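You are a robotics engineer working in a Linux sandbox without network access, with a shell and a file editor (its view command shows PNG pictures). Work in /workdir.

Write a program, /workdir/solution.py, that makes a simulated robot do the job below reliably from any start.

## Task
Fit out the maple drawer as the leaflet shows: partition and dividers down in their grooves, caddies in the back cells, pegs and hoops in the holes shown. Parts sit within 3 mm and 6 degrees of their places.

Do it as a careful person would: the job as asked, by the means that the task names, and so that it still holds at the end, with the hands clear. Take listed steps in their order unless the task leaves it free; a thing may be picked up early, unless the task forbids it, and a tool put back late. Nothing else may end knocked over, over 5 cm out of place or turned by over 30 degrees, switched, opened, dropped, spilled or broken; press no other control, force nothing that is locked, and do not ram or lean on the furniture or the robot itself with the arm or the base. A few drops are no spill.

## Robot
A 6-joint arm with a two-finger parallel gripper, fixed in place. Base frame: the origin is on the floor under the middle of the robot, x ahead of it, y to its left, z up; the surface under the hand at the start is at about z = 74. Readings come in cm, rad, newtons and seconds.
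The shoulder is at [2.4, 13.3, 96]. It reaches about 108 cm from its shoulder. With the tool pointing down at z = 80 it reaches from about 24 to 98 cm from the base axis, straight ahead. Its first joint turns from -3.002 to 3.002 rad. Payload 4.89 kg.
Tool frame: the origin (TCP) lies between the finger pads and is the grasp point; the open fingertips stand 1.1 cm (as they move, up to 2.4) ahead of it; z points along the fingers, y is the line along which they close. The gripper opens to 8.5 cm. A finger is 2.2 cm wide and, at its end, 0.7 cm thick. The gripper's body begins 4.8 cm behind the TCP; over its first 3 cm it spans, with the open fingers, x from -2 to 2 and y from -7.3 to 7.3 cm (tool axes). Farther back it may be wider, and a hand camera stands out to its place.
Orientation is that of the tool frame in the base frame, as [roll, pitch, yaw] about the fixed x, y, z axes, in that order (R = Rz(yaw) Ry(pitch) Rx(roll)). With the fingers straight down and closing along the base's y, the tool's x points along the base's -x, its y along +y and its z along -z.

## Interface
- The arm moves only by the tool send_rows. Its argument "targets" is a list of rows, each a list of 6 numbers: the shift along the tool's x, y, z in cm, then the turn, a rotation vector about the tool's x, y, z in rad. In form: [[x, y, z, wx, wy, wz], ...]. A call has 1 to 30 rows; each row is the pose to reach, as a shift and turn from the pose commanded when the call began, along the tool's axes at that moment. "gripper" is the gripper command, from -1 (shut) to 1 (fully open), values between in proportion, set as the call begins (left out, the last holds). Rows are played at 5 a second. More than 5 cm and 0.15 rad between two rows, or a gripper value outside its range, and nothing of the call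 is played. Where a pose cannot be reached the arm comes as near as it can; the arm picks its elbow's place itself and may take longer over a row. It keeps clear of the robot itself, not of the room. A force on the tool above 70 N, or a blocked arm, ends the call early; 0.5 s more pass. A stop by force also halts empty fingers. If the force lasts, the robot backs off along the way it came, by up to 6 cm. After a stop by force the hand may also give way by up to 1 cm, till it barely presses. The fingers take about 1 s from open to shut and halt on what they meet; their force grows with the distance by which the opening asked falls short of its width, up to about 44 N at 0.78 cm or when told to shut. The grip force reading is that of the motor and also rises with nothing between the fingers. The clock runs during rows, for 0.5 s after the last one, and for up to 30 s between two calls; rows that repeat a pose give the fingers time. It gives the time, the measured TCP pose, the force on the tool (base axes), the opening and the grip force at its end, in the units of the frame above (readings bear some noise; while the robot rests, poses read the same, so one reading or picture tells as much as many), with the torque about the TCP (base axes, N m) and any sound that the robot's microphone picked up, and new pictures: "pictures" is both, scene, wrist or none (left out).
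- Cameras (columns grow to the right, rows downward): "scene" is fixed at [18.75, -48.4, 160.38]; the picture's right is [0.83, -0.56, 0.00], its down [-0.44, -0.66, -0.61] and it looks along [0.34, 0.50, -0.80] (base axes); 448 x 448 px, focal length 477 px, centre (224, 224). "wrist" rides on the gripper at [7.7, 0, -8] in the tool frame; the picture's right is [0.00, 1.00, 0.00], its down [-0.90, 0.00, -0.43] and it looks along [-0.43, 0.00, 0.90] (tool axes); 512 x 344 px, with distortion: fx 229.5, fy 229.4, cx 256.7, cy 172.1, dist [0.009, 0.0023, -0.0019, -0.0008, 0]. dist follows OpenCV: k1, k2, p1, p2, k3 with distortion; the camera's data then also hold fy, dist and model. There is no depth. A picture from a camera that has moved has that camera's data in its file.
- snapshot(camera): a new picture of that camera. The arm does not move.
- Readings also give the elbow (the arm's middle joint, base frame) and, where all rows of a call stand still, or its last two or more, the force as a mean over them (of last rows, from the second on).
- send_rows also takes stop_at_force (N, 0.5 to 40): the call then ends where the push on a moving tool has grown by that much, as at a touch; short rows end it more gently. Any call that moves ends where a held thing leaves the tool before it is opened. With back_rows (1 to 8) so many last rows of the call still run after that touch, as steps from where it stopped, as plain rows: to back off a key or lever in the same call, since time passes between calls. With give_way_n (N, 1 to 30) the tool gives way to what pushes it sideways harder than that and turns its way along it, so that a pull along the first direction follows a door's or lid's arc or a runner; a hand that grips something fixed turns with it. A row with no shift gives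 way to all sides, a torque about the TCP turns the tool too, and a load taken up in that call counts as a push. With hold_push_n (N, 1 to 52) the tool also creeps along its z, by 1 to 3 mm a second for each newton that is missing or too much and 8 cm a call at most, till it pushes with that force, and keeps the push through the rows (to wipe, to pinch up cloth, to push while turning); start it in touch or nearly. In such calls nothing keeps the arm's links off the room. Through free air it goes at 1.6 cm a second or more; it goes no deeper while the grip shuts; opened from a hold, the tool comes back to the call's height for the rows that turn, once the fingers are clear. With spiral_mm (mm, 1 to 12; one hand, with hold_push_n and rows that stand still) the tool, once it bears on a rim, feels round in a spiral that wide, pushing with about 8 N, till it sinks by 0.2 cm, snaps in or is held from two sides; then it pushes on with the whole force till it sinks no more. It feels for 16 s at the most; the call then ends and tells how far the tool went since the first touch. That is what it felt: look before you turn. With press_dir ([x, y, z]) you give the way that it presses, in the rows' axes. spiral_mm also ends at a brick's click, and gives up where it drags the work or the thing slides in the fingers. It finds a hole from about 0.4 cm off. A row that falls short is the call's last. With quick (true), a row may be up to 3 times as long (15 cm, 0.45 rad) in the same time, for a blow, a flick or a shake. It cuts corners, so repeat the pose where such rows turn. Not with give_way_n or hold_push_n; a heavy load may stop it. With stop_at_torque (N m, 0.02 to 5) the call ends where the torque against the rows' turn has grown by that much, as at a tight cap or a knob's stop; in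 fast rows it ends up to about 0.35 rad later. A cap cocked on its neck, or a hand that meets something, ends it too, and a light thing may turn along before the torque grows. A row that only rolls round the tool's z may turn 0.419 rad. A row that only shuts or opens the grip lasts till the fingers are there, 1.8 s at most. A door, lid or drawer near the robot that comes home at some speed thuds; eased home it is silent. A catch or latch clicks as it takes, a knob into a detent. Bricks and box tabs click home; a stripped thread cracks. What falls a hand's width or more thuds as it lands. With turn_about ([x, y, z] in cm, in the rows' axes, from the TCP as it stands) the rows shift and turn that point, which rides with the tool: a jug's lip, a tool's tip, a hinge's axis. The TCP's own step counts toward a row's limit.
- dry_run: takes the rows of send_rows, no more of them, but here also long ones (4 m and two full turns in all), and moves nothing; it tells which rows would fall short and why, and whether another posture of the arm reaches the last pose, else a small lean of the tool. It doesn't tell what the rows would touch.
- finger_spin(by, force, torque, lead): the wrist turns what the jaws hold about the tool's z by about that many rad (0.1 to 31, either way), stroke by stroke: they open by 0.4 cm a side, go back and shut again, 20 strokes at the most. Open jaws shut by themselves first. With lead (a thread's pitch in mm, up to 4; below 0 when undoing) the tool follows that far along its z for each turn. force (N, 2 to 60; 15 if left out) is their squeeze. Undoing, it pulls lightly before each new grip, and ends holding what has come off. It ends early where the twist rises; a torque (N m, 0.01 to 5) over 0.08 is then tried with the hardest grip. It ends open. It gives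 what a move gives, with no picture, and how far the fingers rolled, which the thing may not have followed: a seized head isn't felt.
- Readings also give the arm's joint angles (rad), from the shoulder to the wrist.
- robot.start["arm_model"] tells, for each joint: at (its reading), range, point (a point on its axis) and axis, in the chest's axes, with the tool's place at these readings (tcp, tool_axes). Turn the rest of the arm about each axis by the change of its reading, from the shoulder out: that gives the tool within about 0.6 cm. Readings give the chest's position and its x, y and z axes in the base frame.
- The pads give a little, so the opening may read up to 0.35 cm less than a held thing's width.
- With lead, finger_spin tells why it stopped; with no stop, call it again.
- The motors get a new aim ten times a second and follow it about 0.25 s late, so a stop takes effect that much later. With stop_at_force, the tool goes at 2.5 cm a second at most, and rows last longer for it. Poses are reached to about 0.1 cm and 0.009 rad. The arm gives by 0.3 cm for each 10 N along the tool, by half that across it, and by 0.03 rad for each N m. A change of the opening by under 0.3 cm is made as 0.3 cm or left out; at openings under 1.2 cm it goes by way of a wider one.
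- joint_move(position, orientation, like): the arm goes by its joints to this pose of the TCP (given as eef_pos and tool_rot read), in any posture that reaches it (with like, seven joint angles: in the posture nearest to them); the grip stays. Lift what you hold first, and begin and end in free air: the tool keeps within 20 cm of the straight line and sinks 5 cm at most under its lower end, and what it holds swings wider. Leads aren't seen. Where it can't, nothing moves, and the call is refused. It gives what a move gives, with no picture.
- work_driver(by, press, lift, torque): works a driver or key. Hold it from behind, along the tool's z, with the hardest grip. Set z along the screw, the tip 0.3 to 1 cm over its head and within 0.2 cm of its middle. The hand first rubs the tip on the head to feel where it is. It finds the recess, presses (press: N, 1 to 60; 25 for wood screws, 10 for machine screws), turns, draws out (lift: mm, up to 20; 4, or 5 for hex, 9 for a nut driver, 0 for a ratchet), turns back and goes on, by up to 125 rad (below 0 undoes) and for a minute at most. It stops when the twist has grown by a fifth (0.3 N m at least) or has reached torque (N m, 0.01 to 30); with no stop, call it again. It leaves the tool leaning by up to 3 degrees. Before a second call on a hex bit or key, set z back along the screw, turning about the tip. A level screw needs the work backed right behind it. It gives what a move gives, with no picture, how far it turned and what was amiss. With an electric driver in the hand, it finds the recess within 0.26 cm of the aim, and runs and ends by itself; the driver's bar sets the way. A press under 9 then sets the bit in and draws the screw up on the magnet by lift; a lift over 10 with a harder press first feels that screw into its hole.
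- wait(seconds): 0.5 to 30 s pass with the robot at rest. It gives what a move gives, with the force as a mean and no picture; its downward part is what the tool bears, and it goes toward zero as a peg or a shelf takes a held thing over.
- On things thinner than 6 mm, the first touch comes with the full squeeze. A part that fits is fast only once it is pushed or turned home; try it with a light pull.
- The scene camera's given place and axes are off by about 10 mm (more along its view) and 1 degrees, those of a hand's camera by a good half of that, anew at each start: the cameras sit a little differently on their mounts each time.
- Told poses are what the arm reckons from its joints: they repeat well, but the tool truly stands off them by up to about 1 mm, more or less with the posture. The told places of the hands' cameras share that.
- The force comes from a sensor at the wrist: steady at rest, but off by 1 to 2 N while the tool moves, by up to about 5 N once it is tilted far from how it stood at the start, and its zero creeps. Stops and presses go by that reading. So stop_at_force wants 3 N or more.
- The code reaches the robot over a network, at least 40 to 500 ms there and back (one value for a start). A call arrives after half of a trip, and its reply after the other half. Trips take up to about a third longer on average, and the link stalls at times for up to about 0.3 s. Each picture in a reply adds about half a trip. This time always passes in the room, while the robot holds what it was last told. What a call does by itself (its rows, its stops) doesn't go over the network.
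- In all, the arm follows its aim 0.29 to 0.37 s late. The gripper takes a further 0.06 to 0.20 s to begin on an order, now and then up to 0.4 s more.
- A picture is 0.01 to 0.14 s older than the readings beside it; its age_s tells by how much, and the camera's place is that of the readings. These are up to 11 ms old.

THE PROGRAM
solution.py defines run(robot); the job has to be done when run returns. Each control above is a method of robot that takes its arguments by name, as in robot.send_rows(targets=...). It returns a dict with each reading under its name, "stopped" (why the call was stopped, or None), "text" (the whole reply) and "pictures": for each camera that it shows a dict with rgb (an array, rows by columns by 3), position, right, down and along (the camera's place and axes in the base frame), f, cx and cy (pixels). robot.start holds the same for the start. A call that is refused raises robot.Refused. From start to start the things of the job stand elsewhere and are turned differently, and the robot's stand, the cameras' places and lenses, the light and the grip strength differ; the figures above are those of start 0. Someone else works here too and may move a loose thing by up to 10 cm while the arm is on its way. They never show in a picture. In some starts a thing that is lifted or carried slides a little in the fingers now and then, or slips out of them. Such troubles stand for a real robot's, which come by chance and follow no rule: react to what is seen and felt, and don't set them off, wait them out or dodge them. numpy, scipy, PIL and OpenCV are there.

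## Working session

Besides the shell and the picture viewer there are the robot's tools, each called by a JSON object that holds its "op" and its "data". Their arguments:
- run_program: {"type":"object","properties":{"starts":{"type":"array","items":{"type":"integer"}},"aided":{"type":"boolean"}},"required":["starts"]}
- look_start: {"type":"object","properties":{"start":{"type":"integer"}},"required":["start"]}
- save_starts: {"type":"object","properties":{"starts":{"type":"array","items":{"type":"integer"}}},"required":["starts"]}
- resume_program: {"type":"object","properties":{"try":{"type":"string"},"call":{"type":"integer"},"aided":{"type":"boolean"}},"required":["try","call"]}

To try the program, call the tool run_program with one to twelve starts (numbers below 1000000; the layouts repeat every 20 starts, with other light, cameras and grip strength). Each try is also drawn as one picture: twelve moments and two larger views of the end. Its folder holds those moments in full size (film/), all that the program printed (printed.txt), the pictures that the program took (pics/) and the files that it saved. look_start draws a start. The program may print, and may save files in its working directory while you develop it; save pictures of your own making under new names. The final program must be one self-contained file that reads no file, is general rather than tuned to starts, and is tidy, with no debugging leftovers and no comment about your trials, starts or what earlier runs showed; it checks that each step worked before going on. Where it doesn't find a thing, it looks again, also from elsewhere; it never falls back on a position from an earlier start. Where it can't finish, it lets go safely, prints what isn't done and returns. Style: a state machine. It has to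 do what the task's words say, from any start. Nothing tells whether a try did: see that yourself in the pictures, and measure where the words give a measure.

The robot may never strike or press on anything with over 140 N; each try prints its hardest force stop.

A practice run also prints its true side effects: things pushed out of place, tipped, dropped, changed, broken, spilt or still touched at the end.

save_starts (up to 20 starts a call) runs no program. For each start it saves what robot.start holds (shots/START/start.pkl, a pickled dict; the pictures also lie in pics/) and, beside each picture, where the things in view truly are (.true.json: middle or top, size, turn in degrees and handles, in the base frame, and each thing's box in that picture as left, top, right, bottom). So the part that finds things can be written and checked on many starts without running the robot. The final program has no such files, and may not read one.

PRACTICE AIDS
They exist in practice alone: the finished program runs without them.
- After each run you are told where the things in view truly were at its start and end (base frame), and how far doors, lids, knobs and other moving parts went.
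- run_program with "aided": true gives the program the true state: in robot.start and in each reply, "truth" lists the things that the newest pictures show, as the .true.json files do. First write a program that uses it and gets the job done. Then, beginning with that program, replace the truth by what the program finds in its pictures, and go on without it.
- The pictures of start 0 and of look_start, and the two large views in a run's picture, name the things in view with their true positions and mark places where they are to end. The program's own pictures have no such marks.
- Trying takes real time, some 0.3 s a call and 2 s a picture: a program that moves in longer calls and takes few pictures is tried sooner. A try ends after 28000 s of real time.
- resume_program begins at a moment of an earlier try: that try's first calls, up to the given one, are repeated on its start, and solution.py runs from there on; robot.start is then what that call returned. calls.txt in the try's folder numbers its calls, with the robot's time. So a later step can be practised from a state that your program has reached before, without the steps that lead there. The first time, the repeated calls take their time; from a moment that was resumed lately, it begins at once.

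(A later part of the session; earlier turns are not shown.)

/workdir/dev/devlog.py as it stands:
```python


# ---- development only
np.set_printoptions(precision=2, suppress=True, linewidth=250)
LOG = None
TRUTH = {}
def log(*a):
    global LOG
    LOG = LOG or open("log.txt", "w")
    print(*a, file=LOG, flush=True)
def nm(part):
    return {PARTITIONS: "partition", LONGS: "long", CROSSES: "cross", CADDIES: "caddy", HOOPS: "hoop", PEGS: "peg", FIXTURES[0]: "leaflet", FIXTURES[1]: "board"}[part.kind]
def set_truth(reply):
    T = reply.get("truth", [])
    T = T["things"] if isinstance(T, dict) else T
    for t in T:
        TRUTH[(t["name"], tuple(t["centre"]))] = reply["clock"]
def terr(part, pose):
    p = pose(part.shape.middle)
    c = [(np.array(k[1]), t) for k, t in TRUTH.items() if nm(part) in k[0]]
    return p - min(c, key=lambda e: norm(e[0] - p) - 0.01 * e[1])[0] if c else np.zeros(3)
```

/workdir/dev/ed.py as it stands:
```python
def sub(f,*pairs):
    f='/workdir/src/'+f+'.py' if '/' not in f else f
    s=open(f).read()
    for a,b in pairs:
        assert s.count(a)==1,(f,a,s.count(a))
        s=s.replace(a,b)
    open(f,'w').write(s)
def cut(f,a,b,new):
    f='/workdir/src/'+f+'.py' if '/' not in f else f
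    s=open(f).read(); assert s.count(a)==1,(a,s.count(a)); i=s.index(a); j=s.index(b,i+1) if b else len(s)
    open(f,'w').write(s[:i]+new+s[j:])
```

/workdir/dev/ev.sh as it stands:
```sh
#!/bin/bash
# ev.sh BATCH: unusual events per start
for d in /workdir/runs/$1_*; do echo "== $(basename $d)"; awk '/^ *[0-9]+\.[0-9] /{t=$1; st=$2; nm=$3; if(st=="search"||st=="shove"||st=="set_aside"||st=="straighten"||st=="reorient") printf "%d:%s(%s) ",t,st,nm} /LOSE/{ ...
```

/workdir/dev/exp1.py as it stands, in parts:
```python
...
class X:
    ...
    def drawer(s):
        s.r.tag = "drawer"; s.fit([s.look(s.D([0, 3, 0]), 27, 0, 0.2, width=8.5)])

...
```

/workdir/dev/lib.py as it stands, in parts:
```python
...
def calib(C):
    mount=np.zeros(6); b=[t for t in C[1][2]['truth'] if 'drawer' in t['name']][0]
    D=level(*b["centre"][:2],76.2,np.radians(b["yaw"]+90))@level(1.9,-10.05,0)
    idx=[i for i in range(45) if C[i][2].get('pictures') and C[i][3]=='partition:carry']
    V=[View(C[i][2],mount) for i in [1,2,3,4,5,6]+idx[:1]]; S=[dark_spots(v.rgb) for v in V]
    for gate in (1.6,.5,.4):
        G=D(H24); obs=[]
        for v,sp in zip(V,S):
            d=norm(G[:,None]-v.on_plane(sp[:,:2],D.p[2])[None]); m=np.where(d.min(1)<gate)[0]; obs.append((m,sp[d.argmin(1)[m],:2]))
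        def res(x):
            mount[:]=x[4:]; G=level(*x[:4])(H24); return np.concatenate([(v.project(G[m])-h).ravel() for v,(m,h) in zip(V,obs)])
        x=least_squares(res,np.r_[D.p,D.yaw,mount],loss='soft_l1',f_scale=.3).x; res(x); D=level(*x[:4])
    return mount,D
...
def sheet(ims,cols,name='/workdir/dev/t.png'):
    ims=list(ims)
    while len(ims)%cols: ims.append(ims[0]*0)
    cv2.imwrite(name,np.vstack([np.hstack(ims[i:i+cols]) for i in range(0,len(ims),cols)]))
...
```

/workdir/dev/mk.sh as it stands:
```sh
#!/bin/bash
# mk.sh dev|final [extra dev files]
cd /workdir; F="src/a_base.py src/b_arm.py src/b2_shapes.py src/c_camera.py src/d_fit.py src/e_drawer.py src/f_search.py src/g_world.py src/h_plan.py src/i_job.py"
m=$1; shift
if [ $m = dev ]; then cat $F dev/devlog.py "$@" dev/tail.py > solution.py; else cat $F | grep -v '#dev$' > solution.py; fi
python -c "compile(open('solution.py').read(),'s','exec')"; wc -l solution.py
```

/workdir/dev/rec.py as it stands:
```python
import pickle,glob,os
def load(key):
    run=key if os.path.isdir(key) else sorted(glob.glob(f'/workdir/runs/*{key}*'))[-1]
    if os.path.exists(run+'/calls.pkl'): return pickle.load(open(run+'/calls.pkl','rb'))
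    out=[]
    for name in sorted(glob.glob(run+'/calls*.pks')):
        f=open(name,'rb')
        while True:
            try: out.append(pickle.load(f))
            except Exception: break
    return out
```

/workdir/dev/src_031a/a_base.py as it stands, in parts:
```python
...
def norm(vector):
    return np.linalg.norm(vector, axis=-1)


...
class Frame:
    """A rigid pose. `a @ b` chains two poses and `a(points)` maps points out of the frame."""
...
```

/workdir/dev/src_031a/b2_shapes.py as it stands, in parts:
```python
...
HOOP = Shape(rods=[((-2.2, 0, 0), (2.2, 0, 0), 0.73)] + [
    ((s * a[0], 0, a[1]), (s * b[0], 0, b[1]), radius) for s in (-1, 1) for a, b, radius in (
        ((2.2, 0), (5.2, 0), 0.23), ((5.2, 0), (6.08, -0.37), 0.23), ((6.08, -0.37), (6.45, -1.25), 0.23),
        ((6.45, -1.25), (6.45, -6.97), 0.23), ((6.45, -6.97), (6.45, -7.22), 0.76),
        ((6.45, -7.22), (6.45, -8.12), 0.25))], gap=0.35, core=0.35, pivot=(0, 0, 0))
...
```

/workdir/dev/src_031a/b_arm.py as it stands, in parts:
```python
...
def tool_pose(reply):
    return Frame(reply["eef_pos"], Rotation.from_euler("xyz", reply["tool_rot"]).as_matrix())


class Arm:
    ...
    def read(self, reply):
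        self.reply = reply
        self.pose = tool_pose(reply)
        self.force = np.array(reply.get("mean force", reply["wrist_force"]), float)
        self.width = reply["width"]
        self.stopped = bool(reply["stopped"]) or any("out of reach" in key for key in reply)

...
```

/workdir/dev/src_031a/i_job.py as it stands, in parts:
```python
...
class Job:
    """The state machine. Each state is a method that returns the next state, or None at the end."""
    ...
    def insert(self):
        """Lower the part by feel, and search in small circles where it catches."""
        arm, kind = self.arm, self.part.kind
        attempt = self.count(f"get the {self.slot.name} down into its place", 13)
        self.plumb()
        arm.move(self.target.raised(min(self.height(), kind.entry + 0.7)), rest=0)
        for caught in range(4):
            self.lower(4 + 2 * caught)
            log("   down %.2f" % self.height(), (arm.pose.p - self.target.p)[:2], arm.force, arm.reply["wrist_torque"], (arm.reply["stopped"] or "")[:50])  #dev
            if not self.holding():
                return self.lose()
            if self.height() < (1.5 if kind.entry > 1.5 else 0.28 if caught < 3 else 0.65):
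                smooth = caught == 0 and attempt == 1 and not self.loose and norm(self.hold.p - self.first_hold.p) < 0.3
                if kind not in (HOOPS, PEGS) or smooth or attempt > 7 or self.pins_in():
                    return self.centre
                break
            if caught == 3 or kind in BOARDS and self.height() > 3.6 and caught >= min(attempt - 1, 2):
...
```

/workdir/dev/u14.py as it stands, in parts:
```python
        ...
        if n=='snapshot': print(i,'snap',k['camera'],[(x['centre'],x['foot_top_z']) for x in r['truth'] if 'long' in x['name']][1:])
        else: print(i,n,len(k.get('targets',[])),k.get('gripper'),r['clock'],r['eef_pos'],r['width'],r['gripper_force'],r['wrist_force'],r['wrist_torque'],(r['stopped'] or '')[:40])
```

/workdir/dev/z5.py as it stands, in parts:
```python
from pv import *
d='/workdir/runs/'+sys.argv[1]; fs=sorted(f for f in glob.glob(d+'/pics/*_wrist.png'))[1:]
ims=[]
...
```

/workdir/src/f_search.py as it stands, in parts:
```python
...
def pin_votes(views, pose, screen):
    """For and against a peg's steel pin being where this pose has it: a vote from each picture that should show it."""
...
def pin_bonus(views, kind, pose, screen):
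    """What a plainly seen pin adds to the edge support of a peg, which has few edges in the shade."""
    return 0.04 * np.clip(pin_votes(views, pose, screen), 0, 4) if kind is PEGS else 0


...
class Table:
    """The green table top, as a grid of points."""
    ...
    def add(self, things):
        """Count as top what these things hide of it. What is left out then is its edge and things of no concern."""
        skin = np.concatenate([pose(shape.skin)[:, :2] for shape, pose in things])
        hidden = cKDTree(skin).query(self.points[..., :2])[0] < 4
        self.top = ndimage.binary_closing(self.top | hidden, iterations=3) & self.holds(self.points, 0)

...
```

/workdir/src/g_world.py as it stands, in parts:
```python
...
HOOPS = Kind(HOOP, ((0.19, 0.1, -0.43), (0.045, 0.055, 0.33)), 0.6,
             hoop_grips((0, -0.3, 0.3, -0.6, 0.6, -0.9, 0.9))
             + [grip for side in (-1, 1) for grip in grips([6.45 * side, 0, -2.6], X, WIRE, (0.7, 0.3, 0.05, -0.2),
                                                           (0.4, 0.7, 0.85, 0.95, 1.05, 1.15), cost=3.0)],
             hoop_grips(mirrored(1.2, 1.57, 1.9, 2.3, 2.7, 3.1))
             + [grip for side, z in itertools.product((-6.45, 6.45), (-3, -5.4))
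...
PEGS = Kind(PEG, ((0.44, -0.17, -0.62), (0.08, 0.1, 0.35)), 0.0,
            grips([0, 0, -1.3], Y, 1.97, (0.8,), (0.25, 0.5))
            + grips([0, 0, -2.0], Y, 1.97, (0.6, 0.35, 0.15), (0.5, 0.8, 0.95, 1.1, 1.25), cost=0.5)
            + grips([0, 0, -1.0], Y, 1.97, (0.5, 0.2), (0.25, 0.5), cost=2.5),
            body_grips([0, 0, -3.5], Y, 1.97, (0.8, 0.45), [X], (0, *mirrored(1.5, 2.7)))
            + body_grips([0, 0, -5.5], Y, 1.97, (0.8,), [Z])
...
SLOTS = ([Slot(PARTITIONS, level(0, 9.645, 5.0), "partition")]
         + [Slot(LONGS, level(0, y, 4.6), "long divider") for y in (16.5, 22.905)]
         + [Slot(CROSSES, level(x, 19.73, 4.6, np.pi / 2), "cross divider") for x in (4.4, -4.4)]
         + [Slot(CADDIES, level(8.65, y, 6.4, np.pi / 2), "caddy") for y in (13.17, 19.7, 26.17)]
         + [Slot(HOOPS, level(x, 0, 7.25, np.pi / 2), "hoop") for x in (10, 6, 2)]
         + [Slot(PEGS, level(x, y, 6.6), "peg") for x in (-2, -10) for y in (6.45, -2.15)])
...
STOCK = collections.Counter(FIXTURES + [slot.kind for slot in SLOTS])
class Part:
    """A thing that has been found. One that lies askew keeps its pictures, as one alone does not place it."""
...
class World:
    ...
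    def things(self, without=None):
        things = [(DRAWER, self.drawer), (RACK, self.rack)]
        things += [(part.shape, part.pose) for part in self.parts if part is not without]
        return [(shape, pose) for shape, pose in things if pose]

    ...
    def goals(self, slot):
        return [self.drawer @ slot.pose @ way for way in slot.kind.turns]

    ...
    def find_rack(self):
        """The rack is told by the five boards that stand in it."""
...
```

View /workdir/dev/t.png

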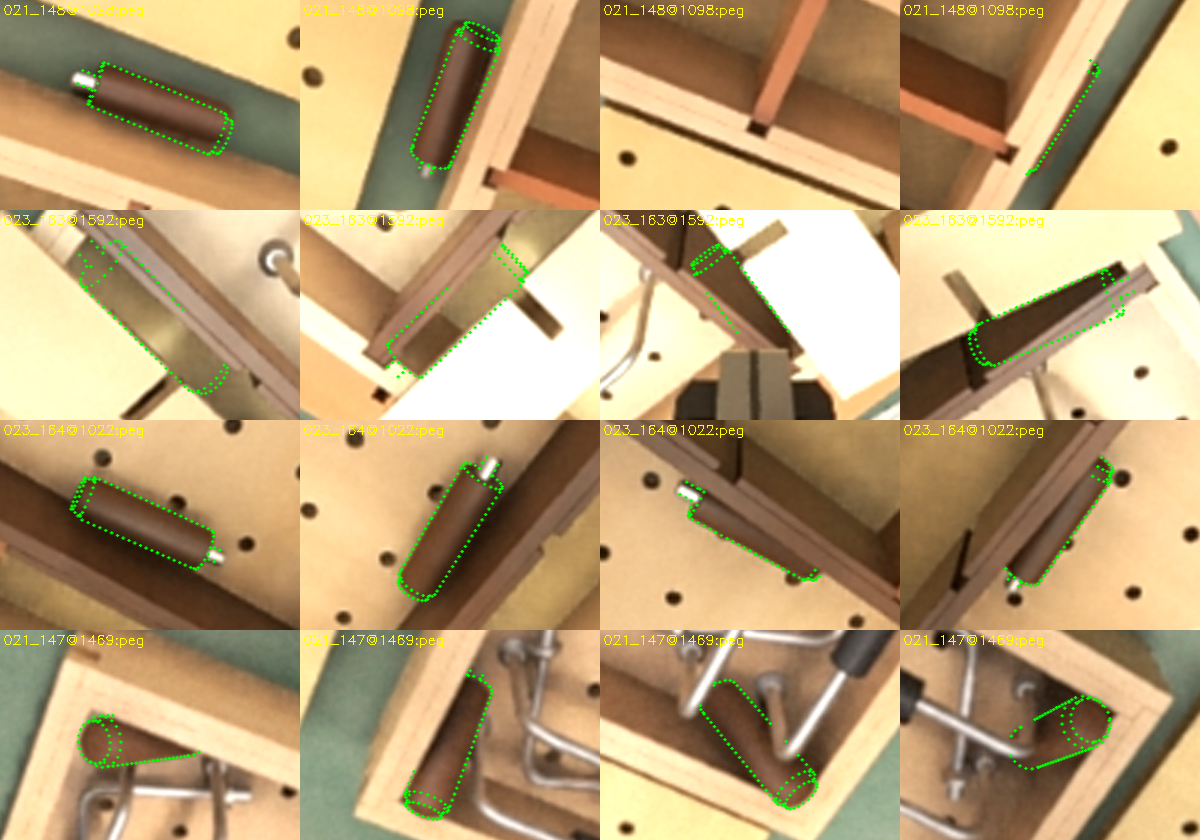

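```bash
cd /workdir/dev && export OMP_NUM_THREADS=1 OPENBLAS_NUM_THREADS=1; python - <<'E'
exec(open('ed.py').read())
sub('f_search',
('''    """What a plainly seen pin adds to the edge support of a peg, which has few edges in the shade."""
    return 0.04 * np.clip(pin_votes(views, pose, screen), 0, 4) if kind is PEGS else 0
''','''    """What the sight of its pin adds to the edge support of a peg, which has few edges in the shade."""
    return 0.04 * np.clip(pin_votes(views, pose, screen), -2, 4) if kind is PEGS else 0
'''))
E
cat > mkres.py <<'E'
import sys,pickle,base64,zlib,numpy as np
run,n,gone,point=sys.argv[1],int(sys.argv[2]),int(sys.argv[3]),eval(sys.argv[4])
d=list(pickle.load(open(f'cache/{run}.pkl','rb'))); d[4]={'arm_model':d[4]['arm_model']}
blob=base64.b64encode(zlib.compress(pickle.dumps(d))).decode()
open('set_r.py','w').write(f'''
import pickle,base64,zlib
_D=pickle.loads(zlib.decompress(base64.b64decode("{blob}")))
_init=Job.__init__
def _new(self,robot):
    robot.start={{**_D[4],**robot.start,"stopped":None}}; _init(self,robot)
Job.__init__=_new
def survey(self):
    ps,p,R_,tb,st,ln=_D; K=list(STOCK); W=self.world
    W.drawer=Frame(p,R_); W.table=Table.__new__(Table); W.table.__dict__=tb; W.lens.__dict__=ln
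    W.parts=[Part(K[k],Frame(p,R_)) for k,p,R_ in ps]; W.find_rack(); W.table.add(W.things())
    W.berths+=[(HOOP,q.pose@Frame(HOOP.foot)) for q in W.parts if q.kind is HOOPS]
    for slot in SLOTS[:{n}]:
        part=min([p for p in W.parts if p.kind is slot.kind and not p.slot],key=lambda p:norm(p.middle-W.drawer.p)); part.pose=W.goals(slot)[0]; part.slot=slot
    part=[q for q in W.parts if q.slot is SLOTS[{gone}]][0]; W.parts.remove(part); W.lost=[np.array({point}) if {point} else part.middle]
    return self.choose
Job.survey=survey
''')
E
python mkres.py 030_start228 15 11 None; ./mk.sh dev dev/set_r.py
```

```text
2298 solution.py
```

{"op": "resume_program", "data": {"try": "030_start228", "call": 386}}

```text
start 228: the program ran to its end; ended at 2485 s after 551 calls; force stops 1, the hardest at 70 N; side effects: none; picture: runs/031_start228/film.png
truly, at the start (base frame, cm): maple drawer box middle [72.3, 5.0, 78.3], turned 90.0 degrees; grooved partition middle [72.5, 31.1, 77.8], turned 0.0 degrees; long divider middle [72.5, 35.3, 77.6], turned 0.0 degrees; cross divider middle [72.5, 43.7, 77.6], turned 0.0 degrees; long divider middle [72.5, 39.5, 77.6], turned 0.0 degrees; cross divider middle [72.5, 47.9, 77.6], turned 0.0 degrees; plate peg middle [79.2, -43.1, 77.7], turned -72.0 degrees; plate peg middle [92.2, -41.9, 77.7], turned -155.0 degrees; plate peg middle [97.2, -13.5, 77.7], turned -136.0 degrees; plate peg middle [67.8, -45.1, 77.7], turned 171.0 degrees; lid hoop middle [76.0, -29.0, 79.1], turned -90.0 degrees; lid hoop middle [81.0, -29.0, 79.1], turned -90.0 degrees; lid hoop middle [86.0, -29.0, 79.1], turned -90.0 degrees; lift-out caddy middle [59.2, -20.9, 77.7], turned -91.0 degrees; lift-out caddy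 middle [61.4, -30.3, 77.7], turned 89.0 degrees; lift-out caddy middle [60.8, -38.2, 77.7], turned -92.0 degrees
truly, at the end (base frame, cm): maple drawer box middle [73.5, 6.1, 78.3], turned 90.0 degrees; grooved partition middle [71.8, 6.5, 78.2], turned -180.0 degrees; long divider middle [71.8, -0.3, 78.0], turned 0.0 degrees; cross divider middle [67.3, -3.5, 78.0], turned -90.0 degrees; long divider middle [71.7, -6.8, 78.0], turned 0.0 degrees; cross divider middle [76.1, -3.5, 78.0], turned -90.0 degrees; plate peg middle [73.6, 18.3, 79.0], turned 27.0 degrees; plate peg middle [81.6, 18.3, 79.0], turned 160.0 degrees; plate peg middle [73.6, 9.7, 79.0], turned -160.0 degrees; plate peg middle [81.6, 9.7, 79.0], turned -12.0 degrees; lid hoop middle [65.6, 16.2, 79.8], turned -90.0 degrees; lid hoop middle [61.6, 16.1, 79.8], turned -90.0 degrees; lid hoop middle [69.6, 16.2, 79.8], turned -90.0 degrees; lift-out caddy middle [63.3, 3.2, 78.9], turned -90.0 degrees; lift-out caddy middle [63.2, -3.7, 78.9], turned 90.0 degrees; lift-out caddy middle [63.2, -9.9, 78.9], turned -90.0 degrees
All parts sit in their places.
```

```bash
cd /workdir/dev; ./ev.sh 031; grep -n -v "^   held\|^   drawer edges\|^   sits\|^     or\|^   off" ../runs/031_start228/log.txt | cut -c1-190 | head -230
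```

```text
== 031_start228
905:search(peg) 924:search(peg) 1178:shove(peg) [LOSE in shove] 1233:search(peg) 1253:search(hoop) 1340:set_aside(peg) 1868:set_aside(peg) 1927:shove(peg) [LOSE in shove] 1983:search(peg) 2059:set_aside(peg) 2199:set_aside(peg) 
1: 905.1 survey  [ 75.26   5.18 100.88] w 2.95
2: 905.1 choose  [ 75.26   5.18 100.88] w 2.95
3: 905.1 search peg [ 75.26   5.18 100.88] w 2.95
33:  find peg False
34:  find peg True
37: 924.3 choose peg [ 75.64  11.79 100.9 ] w 2.95
38: 924.3 search peg [ 75.64  11.79 100.9 ] w 2.95
68:  find peg True 0.66,0.69/0.0* 0.66,0.68/0.0* 0.33,0.65/0.0*
69: 954.5 choose peg [73.02  8.07 95.36] w 2.95
70:   chose [67.83  7.16 77.16] [-1.   -0.   -0.04] False
71:   chose [67.83  7.16 77.16] [-1.   -0.   -0.04] False
72:   chose [67.83  7.16 77.16] [-1.   -0.   -0.04] False
73:   chose [67.83  7.16 77.16] [-1.   -0.   -0.04] False
74:   chose [67.83  7.16 77.16] [-1.   -0.   -0.04] False
75:   chose [67.83  7.16 77.16] [-1.   -0.   -0.04] True
76: 954.5 approach hoop [73.02  8.07 95.36] w 2.95
77:   plan cost 0.64 grip [0.   0.   1.02] lean 0.00 open 3.4299999999999997 roll -1.55
78:   track hoop sup 0.68 col 0.80 n 148 step [-0.02 -0.16 -0.  ] 0.011 err [0. 0. 0.]
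79: 990.3 grasp hoop [68.5  15.08 91.03] w 3.35
80:   at pick [-0.02 -0.03 -0.    1.47 -5.08  0.37] 
81:   track hoop sup 0.57 col 0.24 n 134 step [-0.02  0.03 -0.01] 0.000 err [0. 0. 0.]
82:   closed 1.45 step [-0.05 -0.01  0.01  0.   -0.   -0.  ]
83: 999.5 carry hoop [68.44 14.93 84.5 ] w 1.45
84:1005.5 align hoop [ 86.2  -28.99  94.26] w 1.4
91:1010.5 insert hoop [ 86.22 -28.97  85.84] w 1.4
92:   down 1.09 [0.07 0.04] [ 1.1 -0.4  0.3] [-0.04, 0.14, 0.01] stopped in row 7: the force on the tool changed by
93:   searched 0.89 [-0.04 -0.05] [ 1.  -0.5 -0.9] [0.05, 0.14, 0.0] 
94:   down 0.11 [-0.01 -0.08] [ 1.2 -0.7  0.2] [0.05, 0.17, 0.02] stopped in row 3: the force on the tool changed by
95:   swivel [-0.05 -0.    0.  ] 36 err [0. 0. 0.]
97:   pins True [-0.37 -0.15  0.03] [-0.38 -0.15  0.13]
98:1025.1 centre hoop [ 86.15 -29.09  83.85] w 1.4
99:1025.1 release hoop [ 86.15 -29.09  83.85] w 1.4
101:   track hoop sup 0.66 col 1.00 n 142 step [-0.07 -0.03 -0.  ] 0.016 err [0. 0. 0.]
102:1031.6 choose hoop [ 86.13 -29.05  91.29] w 2.4
103:   chose [67.83  7.16 77.16] [-1.   -0.   -0.04] False
104:   chose [67.83  7.16 77.16] [-1.   -0.   -0.04] False
105:   chose [67.83  7.16 77.16] [-1.   -0.   -0.04] False
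106:   chose [67.83  7.16 77.16] [-1.   -0.   -0.04] False
107:   chose [67.83  7.16 77.16] [-1.   -0.   -0.04] True
108:1031.6 approach hoop [ 86.13 -29.05  91.29] w 2.4
109:   plan cost 0.50 grip [0.   0.   1.02] lean 0.00 open 3.4299999999999997 roll -1.55
110:   track hoop sup 0.63 col 0.95 n 151 step [ 0.05  0.15 -0.  ] 0.007 err [0. 0. 0.]
111:1068.8 grasp hoop [60.42 14.98 90.94] w 3.4
112:   at pick [-0.02  0.01  0.01 -4.26 -1.7  -2.29] 
113:   track hoop sup 0.63 col 0.51 n 148 step [-0.03  0.01  0.01] 0.001 err [0. 0. 0.]
114:   closed 1.4 step [-0.03  0.04 -0.   -0.   -0.   -0.  ]
115:1078.0 carry hoop [60.51 15.1  84.5 ] w 1.4
116:1084.2 align hoop [ 81.29 -28.98  95.8 ] w 1.4
123:1089.3 insert hoop [ 81.17 -28.94  85.71] w 1.4
124:   down 0.06 [ 0.03 -0.01] [ 1.4 -1.1 -0.2] [0.06, 0.2, 0.04] stopped in row 3: the force on the tool changed by
125:1096.4 centre hoop [ 81.18 -28.94  83.79] w 1.4
126:1096.4 release hoop [ 81.18 -28.94  83.79] w 1.4
128:   track hoop sup 0.71 col 0.99 n 144 step [-0.   -0.07 -0.  ] 0.018 err [0. 0. 0.]
129:1100.8 choose hoop [ 81.09 -28.9   91.29] w 2.4
130:   chose [67.83  7.16 77.16] [-1.   -0.   -0.04] False
131:   chose [67.83  7.16 77.16] [-1.   -0.   -0.04] False
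132:   chose [67.83  7.16 77.16] [-1.   -0.   -0.04] False
133:   chose [67.83  7.16 77.16] [-1.   -0.   -0.04] False
134:   chose [67.83  7.16 77.16] [-1.   -0.   -0.04] True
135:1100.8 approach hoop [ 81.09 -28.9   91.29] w 2.4
136:   plan cost 0.28 grip [0.   0.   1.02] lean 0.00 open 3.4299999999999997 roll -1.56
137:   track hoop sup 0.62 col 0.88 n 142 step [ 0.05 -0.07 -0.  ] 0.014 err [0. 0. 0.]
138:1137.9 grasp hoop [64.4  14.98 91.02] w 3.4
139:   at pick [-0.06  0.03 -0.    3.42 -4.12 -0.07] 
140:   track hoop sup 0.51 col 0.46 n 138 step [-0.01 -0.   -0.01] 0.005 err [0. 0. 0.]
141:   closed 1.45 step [-0.06  0.04  0.01  0.   -0.    0.01]
142:1146.9 carry hoop [64.49 14.88 84.51] w 1.45
143:1152.9 align hoop [ 76.26 -29.03  93.01] w 1.4
150:1157.8 insert hoop [ 76.26 -28.97  85.82] w 1.4
151:   down 0.94 [ 0.05 -0.02] [ 1.6 -1.1 -0.2] [0.0, 0.26, 0.05] stopped in row 8: the force on the tool changed by
152:   searched 0.78 [-0.05 -0.01] [ 1.4 -1.3 -0.9] [0.19, 0.21, 0.03] 
153:   down 0.05 [-0.   -0.01] [ 1.5 -1.2  0.1] [0.18, 0.16, 0.03] stopped in row 3: the force on the tool changed by
154:   swivel [-0.01  0.   -0.  ] 29 err [0. 0. 0.]
156:   pins True [-0.13  0.09 -0.01] [ 0.    0.09 -0.1 ]
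157:1172.4 centre hoop [ 76.2  -29.05  83.81] w 1.4
158:1172.4 release hoop [ 76.2  -29.05  83.81] w 1.4
160:   track hoop sup 0.66 col 1.00 n 155 step [-0.04  0.09 -0.  ] 0.014 err [0. 0. 0.]
161:1178.9 choose hoop [ 76.19 -29.07  91.3 ] w 2.4
162:   chose [67.83  7.16 77.16] [-1.   -0.   -0.04] False
163:   chose [67.83  7.16 77.16] [-1.   -0.   -0.04] False
164:   chose [67.83  7.16 77.16] [-1.   -0.   -0.04] False
165:   chose [67.83  7.16 77.16] [-1.   -0.   -0.04] True
166:1178.9 shove peg [ 76.19 -29.07  91.3 ] w 2.4
167:   shoved False [-3.04  0.05 -0.01] [-3.    0.02  0.  ] [ 1.   0.3 -0.4] 
168:   LOSE [71.44 10.04 85.48] None None
169:1233.0 search peg [71.44 10.04 85.48] w 0.0
193:  find peg True
196:1253.5 choose peg [67.41  3.63 99.11] w 0.0
197:1253.5 search hoop [67.41  3.63 99.11] w 0.0
221:  find peg False
222:  find peg True 0.62,0.85/0.0*
223:1283.4 choose hoop [65.44  7.8  93.56] w 0.0
224:   chose [65.64  7.79 77.18] [-1. -0. -0.] False
225:   chose [65.64  7.79 77.18] [-1. -0. -0.] False
226:   chose [65.64  7.79 77.18] [-1. -0. -0.] True
227:1283.4 approach peg [65.44  7.8  93.56] w 0.0
228:   plan cost 5.52 grip [-0.99 -0.43 -3.88] lean 0.13 open 8.5 roll 1.55
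229:   track peg sup 0.62 col 0.85 n 75 step [ 0.   -0.02  0.08] 0.005 err [0. 0. 0.]
230:     pin 4.1 -6.0
231:1321.0 grasp peg [65.63  9.03 84.66] w 8.47
232:   at pick [ 0.02  0.02  0.02 -2.44  3.99 -2.38] 
233:   track peg sup 0.64 col 0.63 n 81 step [ 0.04  0.01 -0.05] 0.013 err [0. 0. 0.]
234:     pin 5.3 -6.0
235:   closed 7.47 step [ 0.03  0.04  0.02 -0.01  0.    0.  ]
236:1334.0 carry peg [65.63  8.19 78.28] w 7.47
237:1340.0 set_aside peg [ 61.92 -39.86  87.66] w 7.47
242:   aside 0.01 [-0.97 -0.26  0.  ] [ 1.7 -1.2  0.9] stopped in row 8: the force on the tool changed by
243:   track peg sup 0.76 col 0.55 n 249 step [ 0.01 -0.54  0.  ] 0.013 err [0. 0. 0.]
244:     pin 4.0 -3.5
245:1376.9 choose peg [ 61.6  -44.4   98.96] w 8.47
246:1376.9 review peg [ 61.6  -44.4   98.96] w 8.47
270:1398.6 choose peg [68.94 10.79 99.17] w 8.47
271:   chose
272:   chose [ 76.13 -28.85  79.03] [-0. -0.  1.] True [ 81.17 -29.02  79.01] [0. 0. 1.] True [ 86.14 -28.96  79.02] [-0.  0.  1.] True
273:1398.6 approach hoop [68.94 10.79 99.17] w 8.47
274:   plan cost 0.41 grip [0.   0.   1.02] lean 0.00 open 3.4299999999999997 roll 0.99
275:   track hoop sup 0.66 col 1.00 n 160 step [ 0.08 -0.04  0.  ] 0.010 err [0. 0. 0.]
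276:1406.7 grasp hoop [ 76.11 -28.95  90.21] w 3.45
277:   at pick [-0.01 -0.01 -0.02  2.11 -0.73  0.66] 
278:   track hoop sup 0.68 col 0.69 n 148 step [ 0.02 -0.01  0.  ] 0.002 err [0. 0. 0.]
279:   closed 1.4 step [-0.02  0.02 -0.03  0.   -0.    0.  ]
280:1416.0 carry hoop [ 76.22 -28.89  83.75] w 1.4
281:1422.0 align hoop [60.54 15.08 94.27] w 1.4
288:1427.0 insert hoop [60.49 15.14 86.54] w 1.4
289:   down 0.70 [-0.01  0.03] [ 1.9 -0.7 -0.7] [0.09, 0.22, 0.0] stopped in row 10: the force on the tool changed b
290:   searched 0.53 [-0.02 -0.02] [2.3 0.9 0. ] [0.15, 0.18, -0.21] 
291:   down -0.03 [ 0.01 -0.03] [ 1.8 -0.1 -2.1] [0.09, 0.12, -0.23] stopped in row 3: the force on the tool changed by
292:   swivel [-0.01  0.01 -0.  ] 51 err [0. 0. 0.]
294:   pins True [-0.06  0.03  0.06] [-0.12  0.03 -0.12]
295:1441.8 centre hoop [60.47 15.09 84.44] w 1.45
296:1441.8 release hoop [60.47 15.09 84.44] w 1.45
299:1448.0 choose hoop [60.35 15.09 91.97] w 2.4
300:   chose
301:   chose [ 81.17 -29.02  79.01] [0. 0. 1.] True [ 86.14 -28.96  79.02] [-0.  0.  1.] True
302:1448.0 approach hoop [60.35 15.09 91.97] w 2.4
303:   plan cost 0.14 grip [0.   0.   1.02] lean 0.00 open 3.4299999999999997 roll 1.02
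304:   track hoop sup 0.37 col 1.00 n 162 step [ 0.02 -0.11 -0.  ] 0.005 err [0. 0. 0.]
305:1455.1 grasp hoop [ 81.16 -29.    90.23] w 3.4
306:   at pick [-0.02  0.   -0.07  3.   -3.3  -4.11] 
307:   track hoop sup 0.61 col 0.95 n 148 step [0.   0.05 0.  ] 0.014 err [0. 0. 0.]
308:   closed 1.45 step [ 0.02  0.   -0.07  0.   -0.    0.01]
309:1464.5 carry hoop [ 81.18 -29.11  83.66] w 1.45
310:1470.5 align hoop [64.47 15.07 92.91] w 1.4
320:1477.9 insert hoop [64.43 15.   86.49] w 1.4
321:   down 0.77 [-0.02  0.01] [ 1.3 -0.4 -0.7] [0.03, 0.18, 0.02] stopped in row 9: the force on the tool changed by
322:   searched 0.59 [-0.01 -0.02] [ 1.5  0.  -0.9] [0.13, 0.26, -0.03] 
323:   down -0.06 [ 0.04 -0.06] [ 1.3 -0.9  0.2] [0.21, 0.22, -0.08] stopped in row 3: the force on the tool changed by
324:   swivel [-0.02  0.01  0.  ] 39 err [0. 0. 0.]
326:   pins True [-0.02  0.08  0.05] [-0.02  0.08 -0.21]
327:1492.6 centre hoop [64.56 14.97 84.36] w 1.45
328:1492.6 release hoop [64.56 14.97 84.36] w 1.45
331:1499.0 choose hoop [64.4  14.93 91.87] w 2.4
332:   chose
333:   chose [ 86.14 -28.96  79.02] [-0.  0.  1.] True
334:1499.0 approach hoop [64.4  14.93 91.87] w 2.4
335:   plan cost 0.15 grip [0.   0.   1.02] lean 0.00 open 3.4299999999999997 roll 1.05
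336:   track hoop sup 0.66 col 1.00 n 162 step [ 0.04  0.04 -0.  ] 0.013 err [0. 0. 0.]
337:1505.8 grasp hoop [ 86.2  -28.95  90.18] w 3.4
338:   at pick [-0.03 -0.02 -0.05 -2.43 -0.64  1.37] 
339:   track hoop sup 0.69 col 0.76 n 148 step [ 0.01  0.05 -0.01] 0.004 err [0. 0. 0.]
340:   closed 1.4 step [ 0.02 -0.01 -0.05 -0.   -0.    0.01]
341:1515.2 carry hoop [ 86.2  -28.9   83.69] w 1.4
342:1521.2 align hoop [68.45 15.12 94.27] w 1.4
352:1528.9 insert hoop [68.45 15.09 86.52] w 1.4
353:   down -0.08 [ 0.05 -0.  ] [ 1.6 -0.8  0.4] [0.11, 0.19, 0.02] stopped in row 3: the force on the tool changed by
354:   swivel [ 0.04  0.   -0.01] 36 err [0. 0. 0.]
356:   pins True [ 0.42 -0.95 -0.92] [ 0.25 -0.93 -0.16]
357:1540.6 align hoop [68.46 15.11 89.38] w 1.4
358:   swivel [-0.03 -0.   -0.  ] 43 err [0. 0. 0.]
362:   swivel [-0.  0.  0.] 45 err [0. 0. 0.]
366:1545.9 insert hoop [68.4  15.25 86.52] w 1.4
367:   down -0.08 [-0.02 -0.02] [ 2.  -1.3 -0.2] [0.1, 0.15, -0.03] stopped in row 3: the force on the tool changed by
368:   swivel [ 0.05  0.   -0.01] 34 err [0. 0. 0.]
370:   pins True [ 0.42 -0.94 -0.95] [ 0.31 -0.91 -0.11]
371:1558.5 carry hoop [68.41 15.24 89.39] w 1.4
372:1564.2 align hoop [ 76.2  -28.95  94.36] w 1.4
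373:   swivel [-0.01 -0.    0.01] 29 err [0. 0. 0.]
377:   swivel [-0.02  0.   -0.01] 49 err [0. 0. 0.]
381:   swivel [ 0. -0. -0.] 51 err [0. 0. 0.]
385:1573.8 insert hoop [ 76.08 -28.93  85.85] w 1.4
386:   down -0.01 [-0.03 -0.01] [ 1.5 -0.4 -0.2] [0.03, 0.22, 0.02] stopped in row 3: the force on the tool changed by
387:   swivel [-0.  0.  0.] 45 err [0. 0. 0.]
389:   pins True [-0.01 -0.02  0.12] [-0.06 -0.02 -0.01]
390:1581.9 centre hoop [ 76.   -28.97  83.68] w 1.4
391:1581.9 release hoop [ 76.   -28.97  83.68] w 1.4
393:   track hoop sup 0.67 col 1.00 n 171 step [-0.02 -0.05  0.  ] 0.004 err [0. 0. 0.]
394:1588.3 choose hoop [ 75.79 -28.96  91.22] w 2.4
395:1588.3 review hoop [ 75.79 -28.96  91.22] w 2.4
419:1610.2 choose hoop [ 71.41  12.04 106.48] w 2.4
420:   chose
421:   chose [ 76.15 -28.99  79.04] [-0. -0.  1.] True
422:1610.2 approach hoop [ 71.41  12.04 106.48] w 2.4
423:   plan cost 0.37 grip [0.   0.   1.02] lean 0.00 open 3.4299999999999997 roll -2.14
424:   track hoop sup 0.72 col 1.00 n 162 step [-0.03 -0.03 -0.  ] 0.004 err [0. 0. 0.]
425:1617.8 grasp hoop [ 76.18 -28.98  90.22] w 3.4
426:   at pick [-0.    0.09 -0.03  1.32  1.73  4.61] 
427:   track hoop sup 0.62 col 0.71 n 132 step [-0.03 -0.04 -0.02] 0.001 err [0. 0. 0.]
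428:   closed 1.45 step [ 0.04  0.13 -0.02  0.    0.    0.  ]
429:1627.0 carry hoop [ 76.21 -29.02  83.73] w 1.45
430:1632.8 align hoop [68.53 15.23 94.26] w 1.4
437:1637.7 insert hoop [68.55 15.12 86.55] w 1.4
438:   down -0.07 [ 0.03 -0.02] [ 1.5 -0.4  0.4] [0.07, 0.11, 0.02] stopped in row 3: the force on the tool changed by
439:   swivel [-0.01  0.    0.01] 41 err [0. 0. 0.]
441:   pins True [-0.16  0.02 -0.1 ] [-0.02  0.03 -0.17]
442:1644.9 centre hoop [68.49 15.1  84.41] w 1.4
443:1644.9 release hoop [68.49 15.1  84.41] w 1.4
446:1651.4 choose hoop [68.33 15.1  91.92] w 2.4
447:   chose
448:   chose [ 61.96 -40.53  74.99] [-1. -0. -0.] True
449:1651.4 approach peg [68.33 15.1  91.92] w 2.4
450:   plan cost 7.84 grip [-1.58  0.   -0.47] lean 0.77 open 3.9699999999999998 roll -0.96
451:   track peg sup 0.78 col 0.93 n 95 step [ 0.05 -0.03 -0.  ] 0.001 err [0. 0. 0.]
452:     pin 0.0 -1.0
453:1664.0 grasp peg [ 54.04 -40.53  81.24] w 4.0
454:   at pick [ 0.05 -0.03 -0.02  2.27 -0.31 -1.37] 
455:   track peg sup 0.63 col 0.81 n 49 step [ 0.02  0.01 -0.01] 0.002 err [0. 0. 0.]
456:     pin 0.0 -2.0
457:   closed 1.95 step [ 0.04 -0.03 -0.    0.    0.   -0.  ]
458:1674.2 carry peg [ 58.63 -40.56  76.61] w 1.95
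459:1682.2 align peg [73.26 10.14 92.24] w 1.95
466:1687.1 insert peg [73.27 10.1  84.32] w 1.95
467:   down 0.90 [ 0.04 -0.02] [ 0.7  0.6 -0.4] [-0.15, 0.16, 0.0] stopped in row 8: the force on the tool changed by
468:   searched -0.08 [0.16 0.16] [-0.82  0.67  7.19] [-0.25, 0.48, -0.05] 
469:   down -0.08 [0.16 0.18] [0.7 0.1 0.9] [-0.08, 0.13, -0.02] stopped in row 2: the force on the tool changed by
471:1711.9 centre peg [73.42 10.24 82.23] w 1.95
472:1711.9 release peg [73.42 10.24 82.23] w 1.95
475:1717.6 choose peg [76.3  14.83 87.43] w 3.35
476:1717.6 inspect peg [76.3  14.83 87.43] w 3.35
509:  find peg True 0.74,0.94/0.0* 0.70,0.86/0.0* 0.63,0.76/0.0* 0.62,0.74/0.0*
510:  find peg True 0.70,0.86/0.0* 0.63,0.76/0.0* 0.62,0.74/0.0*
```

View /workdir/runs/031_start228/film.png

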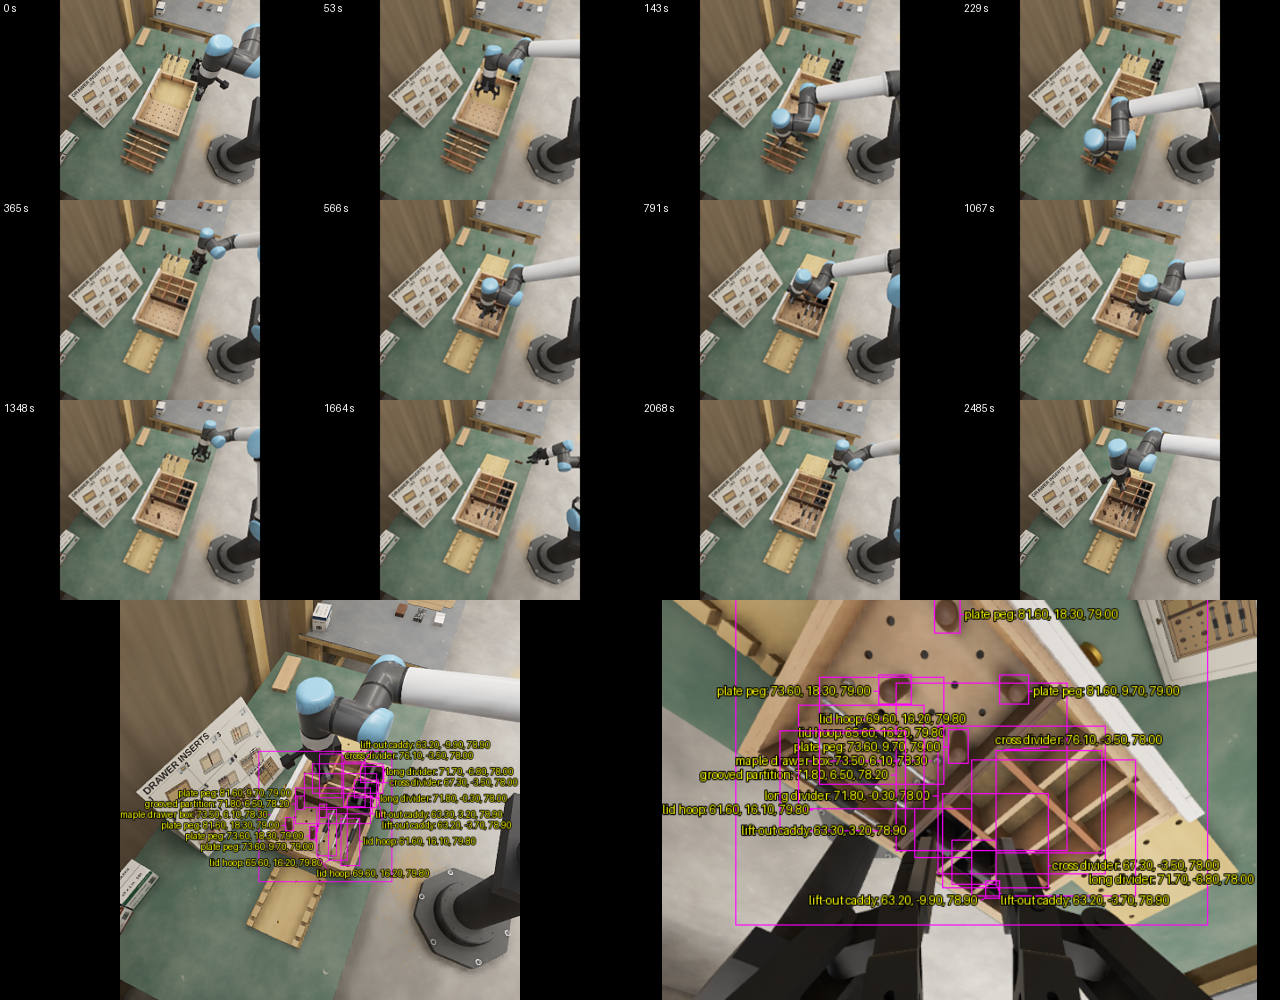

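```bash
cd /workdir/dev && cp final_030.py ../solution.py; export OMP_NUM_THREADS=1 OPENBLAS_NUM_THREADS=1; cat > z16.py <<'E'
from lib import *
C=load('031_start228')
for i,(n,kw,r,tag) in enumerate(C):
    s=r.get('stopped') or ''
    if s and 'changed by' not in s: print(i,tag,'%.1f'%r['clock'],r['eef_pos'],r['wrist_force'],s[:200],{k:v for k,v in kw.items() if k!='targets'})
    if r.get('heard'): print(i,tag,'%.1f'%r['clock'],'heard',r['heard'])
E
python z16.py; sed -n '476,530p' ../runs/031_start228/log.txt | cut -c1-170; grep -n "drawer edges" ../runs/031_start228/log.txt | awk -F'[][]' '{split($2,a," "); if (a[1]^2+a[2]^2>0.04) print}' | cut -c1-150
```

```text
281 release 1715.0 [73.72, 10.07, 82.29] [0.7, 0.6, -0.5] stopped in row 3: the force on the tool passed its limit at 70 N (the readings are from after the stop); the commanded pose is now the measured one {'gripper': -0.3203007518796992}
1717.6 inspect peg [76.3  14.83 87.43] w 3.35
   drawer edges [ 0.21  0.45 -4.25] sup 0.24 n 1422 [0, 0, 0, 0] 
   drawer edges [-0.02 -0.03 -1.12] sup 0.83 n 1593 [12, 8, 10, 8] [ 0.   -0.01 -0.21]
   sits partition sup 0.70 col 0.81 [-0.2   0.01 -0.08]
     or sup 0.69 [-0.01 -0.   -0.01 -0.03  0.    0.  ]
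   sits long sup 0.72 col 0.70 [-0.22 -0.02 -0.09]
     or sup 0.73 [-0.02  0.01 -0.02 -0.    0.    0.  ]
   sits long sup 0.81 col 0.63 [ 0.01  0.01 -0.11]
     or sup 0.81 [ 0.01 -0.01 -0.    0.08 -0.01 -0.  ]
   sits cross sup 0.80 col 0.24 [-0.05  0.13 -0.11]
     or sup 0.79 [-0.03  0.01 -0.01 -0.01  0.   -0.  ]
   sits cross sup 0.82 col 0.45 [-0.05  0.1  -0.06]
     or sup 0.82 [-0.06  0.01 -0.02 -0.03  0.   -0.  ]
   sits caddy sup 0.53 col 0.16 [-0.07  0.16 -0.18]
     or sup 0.54 [ 0.03  0.   -0.01  0.02  0.    0.02]
   sits caddy sup 0.38 col 0.25 [ 0.25  0.17 -0.18]
     or sup 0.43 [ 0.02  0.01 -0.    0.02 -0.06  0.03]
   sits caddy sup 0.40 col 0.26 [-0.2   0.22 -0.2 ]
     or sup 0.42 [ 0.01  0.02 -0.01  0.02  0.01 -0.  ]
   sits hoop sup 0.60 col 0.96 [-0.02 -0.02  0.06]
     or sup 0.60 [ 0.02 -0.02 -0.02  0.01  0.01 -0.  ]
   sits hoop sup 0.61 col 0.92 [-0.03 -0.02  0.04]
     or sup 0.63 [ 0.03 -0.02 -0.02  0.02  0.01 -0.  ]
   sits hoop sup 0.54 col 0.99 [-0.03 -0.02  0.02]
     or sup 0.56 [ 0.04 -0.02 -0.01  0.01  0.01 -0.  ]
   sits peg sup 0.10 col -0.06 [ 0.11 -0.01  0.02]
     or sup 0.17 [ 0.32  0.11  0.87 -0.02  0.03 -0.  ]
   sits peg sup 0.10 col 0.02 [-0.55  0.01  0.05]
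     or sup 0.11 [-0.05  0.25  0.01 -0.03  0.01 -0.  ]
   sits peg sup 0.08 col 0.16 [-0.55  0.    0.07]
     or sup 0.13 [-0.23 -0.09 -0.08  0.01 -0.02 -0.  ]
   sits peg sup 0.33 col 0.66 [0.17 0.27 0.03]
     or sup 0.32 [ 0.06  0.15  0.7  -0.03  0.01  0.  ]
  find peg True 0.74,0.94/0.0* 0.70,0.86/0.0* 0.63,0.76/0.0* 0.62,0.74/0.0*
  find peg True 0.70,0.86/0.0* 0.63,0.76/0.0* 0.62,0.74/0.0*
  find peg True 0.63,0.76/0.0* 0.62,0.74/0.0*
  find peg True 0.62,0.74/0.0*
1739.7 choose peg [ 73.26   8.64 100.49] w 3.35
   chose [73.    8.99 79.29] [-0.28 -0.    0.96] False [78.79 21.58 77.32] [-1.    0.   -0.02] False [63.31  0.05 81.77] [-1.    0.   -0.09] False
   chose [73.    8.99 79.29] [-0.28 -0.    0.96] True [78.79 21.58 77.32] [-1.    0.   -0.02] False [63.31  0.05 81.77] [-1.    0.   -0.09] False
1739.7 approach peg [ 73.26   8.64 100.49] w 3.35
   plan cost 3.01 grip [0.   0.   0.25] lean 0.29 open 3.0700000000000003 roll 1.42
   track peg sup 0.69 col 0.93 n 94 step [-0.01  0.01 -0.02] 0.007 err [0. 0. 0.]
     pin 0.0 -5.0
1758.5 grasp peg [70.92  6.86 89.48] w 2.95
   at pick [ 0.03 -0.05  0.03 -1.74  1.67  3.36] 
   track peg sup 0.52 col 0.90 n 90 step [ 0.01 -0.01  0.02] 0.001 err [0. 0. 0.]
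     pin 0.0 -6.0
   closed 1.95 step [ 0.03 -0.04  0.02 -0.    0.    0.  ]
1769.0 carry peg [72.21  8.12 83.27] w 1.95
1773.9 align peg [73.68  9.73 92.26] w 1.95
   held peg *0.51 [-0.01  0.07  0.01 10.82] 0.39 [ 0.    0.06  0.2  -0.54] 0.43 [ 0.12  0.05 -0.   -0.92] 0.54 [-0.21  0.07  0.19 27.25] err [0. 0. 0.]
   drawer edges [-0.02 -0.01  0.1 ] sup 0.87 n 279 [10] [ 0.    0.01 -0.22]
   off [-0.01  0.   -7.07] [-3.51  2.57 -1.85]
   held peg *0.33 [ 0.02  0.03 -0.    0.71] 0.33 [-0.    0.02  0.09 -0.17] 0.22 [ 0.16  0.01 -0.   -0.3 ] 0.36 [-0.06  0.02  0.1   5.72] err [0. 0. 0.]
170:   drawer edges [-0.25 -0.03 -6.19] sup 0.87 n 1468 [14, 18, 16, 17] [ 0.01 -0.    0.26]
473:   drawer edges [ 0.34 -0.36 17.13] sup 0.15 n 303 [0] 
477:   drawer edges [ 0.21  0.45 -4.25] sup 0.24 n 1422 [0, 0, 0, 0] 
589:   drawer edges [0.24 0.12 6.49] sup 0.81 n 55 [0] 
597:   drawer edges [-0.26 -0.11 -5.59] sup 0.84 n 1527 [2, 8, 5, 5] [0.02 0.02 1.28]
```

```bash
cd /workdir/dev && export OMP_NUM_THREADS=1 OPENBLAS_NUM_THREADS=1; cat > z17.py <<'E'
from lib import *
C=load('031_start228'); ims=[]
for i in range(272,285):
    n,kw,r,tag=C[i]
    print(i,n,tag,'%.1f'%r['clock'],r.get('eef_pos'),r.get('tool_rot'),'F',r.get('wrist_force'),r.get('wrist_torque'),'w',r.get('width'),r.get('gripper_force'),{k:v for k,v in kw.items() if k!='targets'},np.round(kw['targets'][-1],3) if 'targets' in kw else '',len(kw.get('targets',[])))
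    if r.get('pictures'): im=np.array(r['pictures']['wrist']['rgb'])[:,:,::-1].copy(); cv2.putText(im,str(i),(3,14),0,.5,(0,255,255),1); ims.append(im)
print(C[281][2]['text']); print(C[277][2]['text'])
d='/workdir/runs/030_start228'; fs=sorted(glob.glob(d+'/pics/*_wrist.png'))[1:]
for k in (100,101,102): ims.append(cv2.imread(fs[k]))
sheet(ims,3)
E
python z17.py; sed -n '352,372p' ../runs/030_start228/calls.txt; grep -l "passed its limit" ../runs/0[12]*/log.txt 2>/dev/null
```

```text
352 808.7 s send_rows
353 811.5 s send_rows
354 812.0 s snapshot
355 814.7 s send_rows
356 816.3 s send_rows
357 821.7 s send_rows
358 822.2 s snapshot
359 824.7 s send_rows
360 826.5 s send_rows
361 827.0 s snapshot
362 828.8 s send_rows
363 831.4 s send_rows
364 849.8 s send_rows
365 851.4 s send_rows
366 851.9 s snapshot
367 854.2 s send_rows
368 856.6 s send_rows
369 857.1 s snapshot
370 862.2 s send_rows
371 864.1 s send_rows
372 864.7 s snapshot
../runs/021_start142/log.txt
../runs/025_start179/log.txtTraceback (most recent call last):
  File "/workdir/dev/z17.py", line 5, in <module>
    print(i,n,tag,'%.1f'%r['clock'],r.get('eef_pos'),r.get('tool_rot'),'F',r.get('wrist_force'),r.get('wrist_torque'),'w',r.get('width'),r.get('gripper_force'),{k:v for k,v in kw.items() if k!='targets'},np.round(kw['targets'][-1],3) if 'targets' in kw else '',len(kw.get('targets',[])))
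                         ~^^^^^^^^^
KeyError: 'clock'
```

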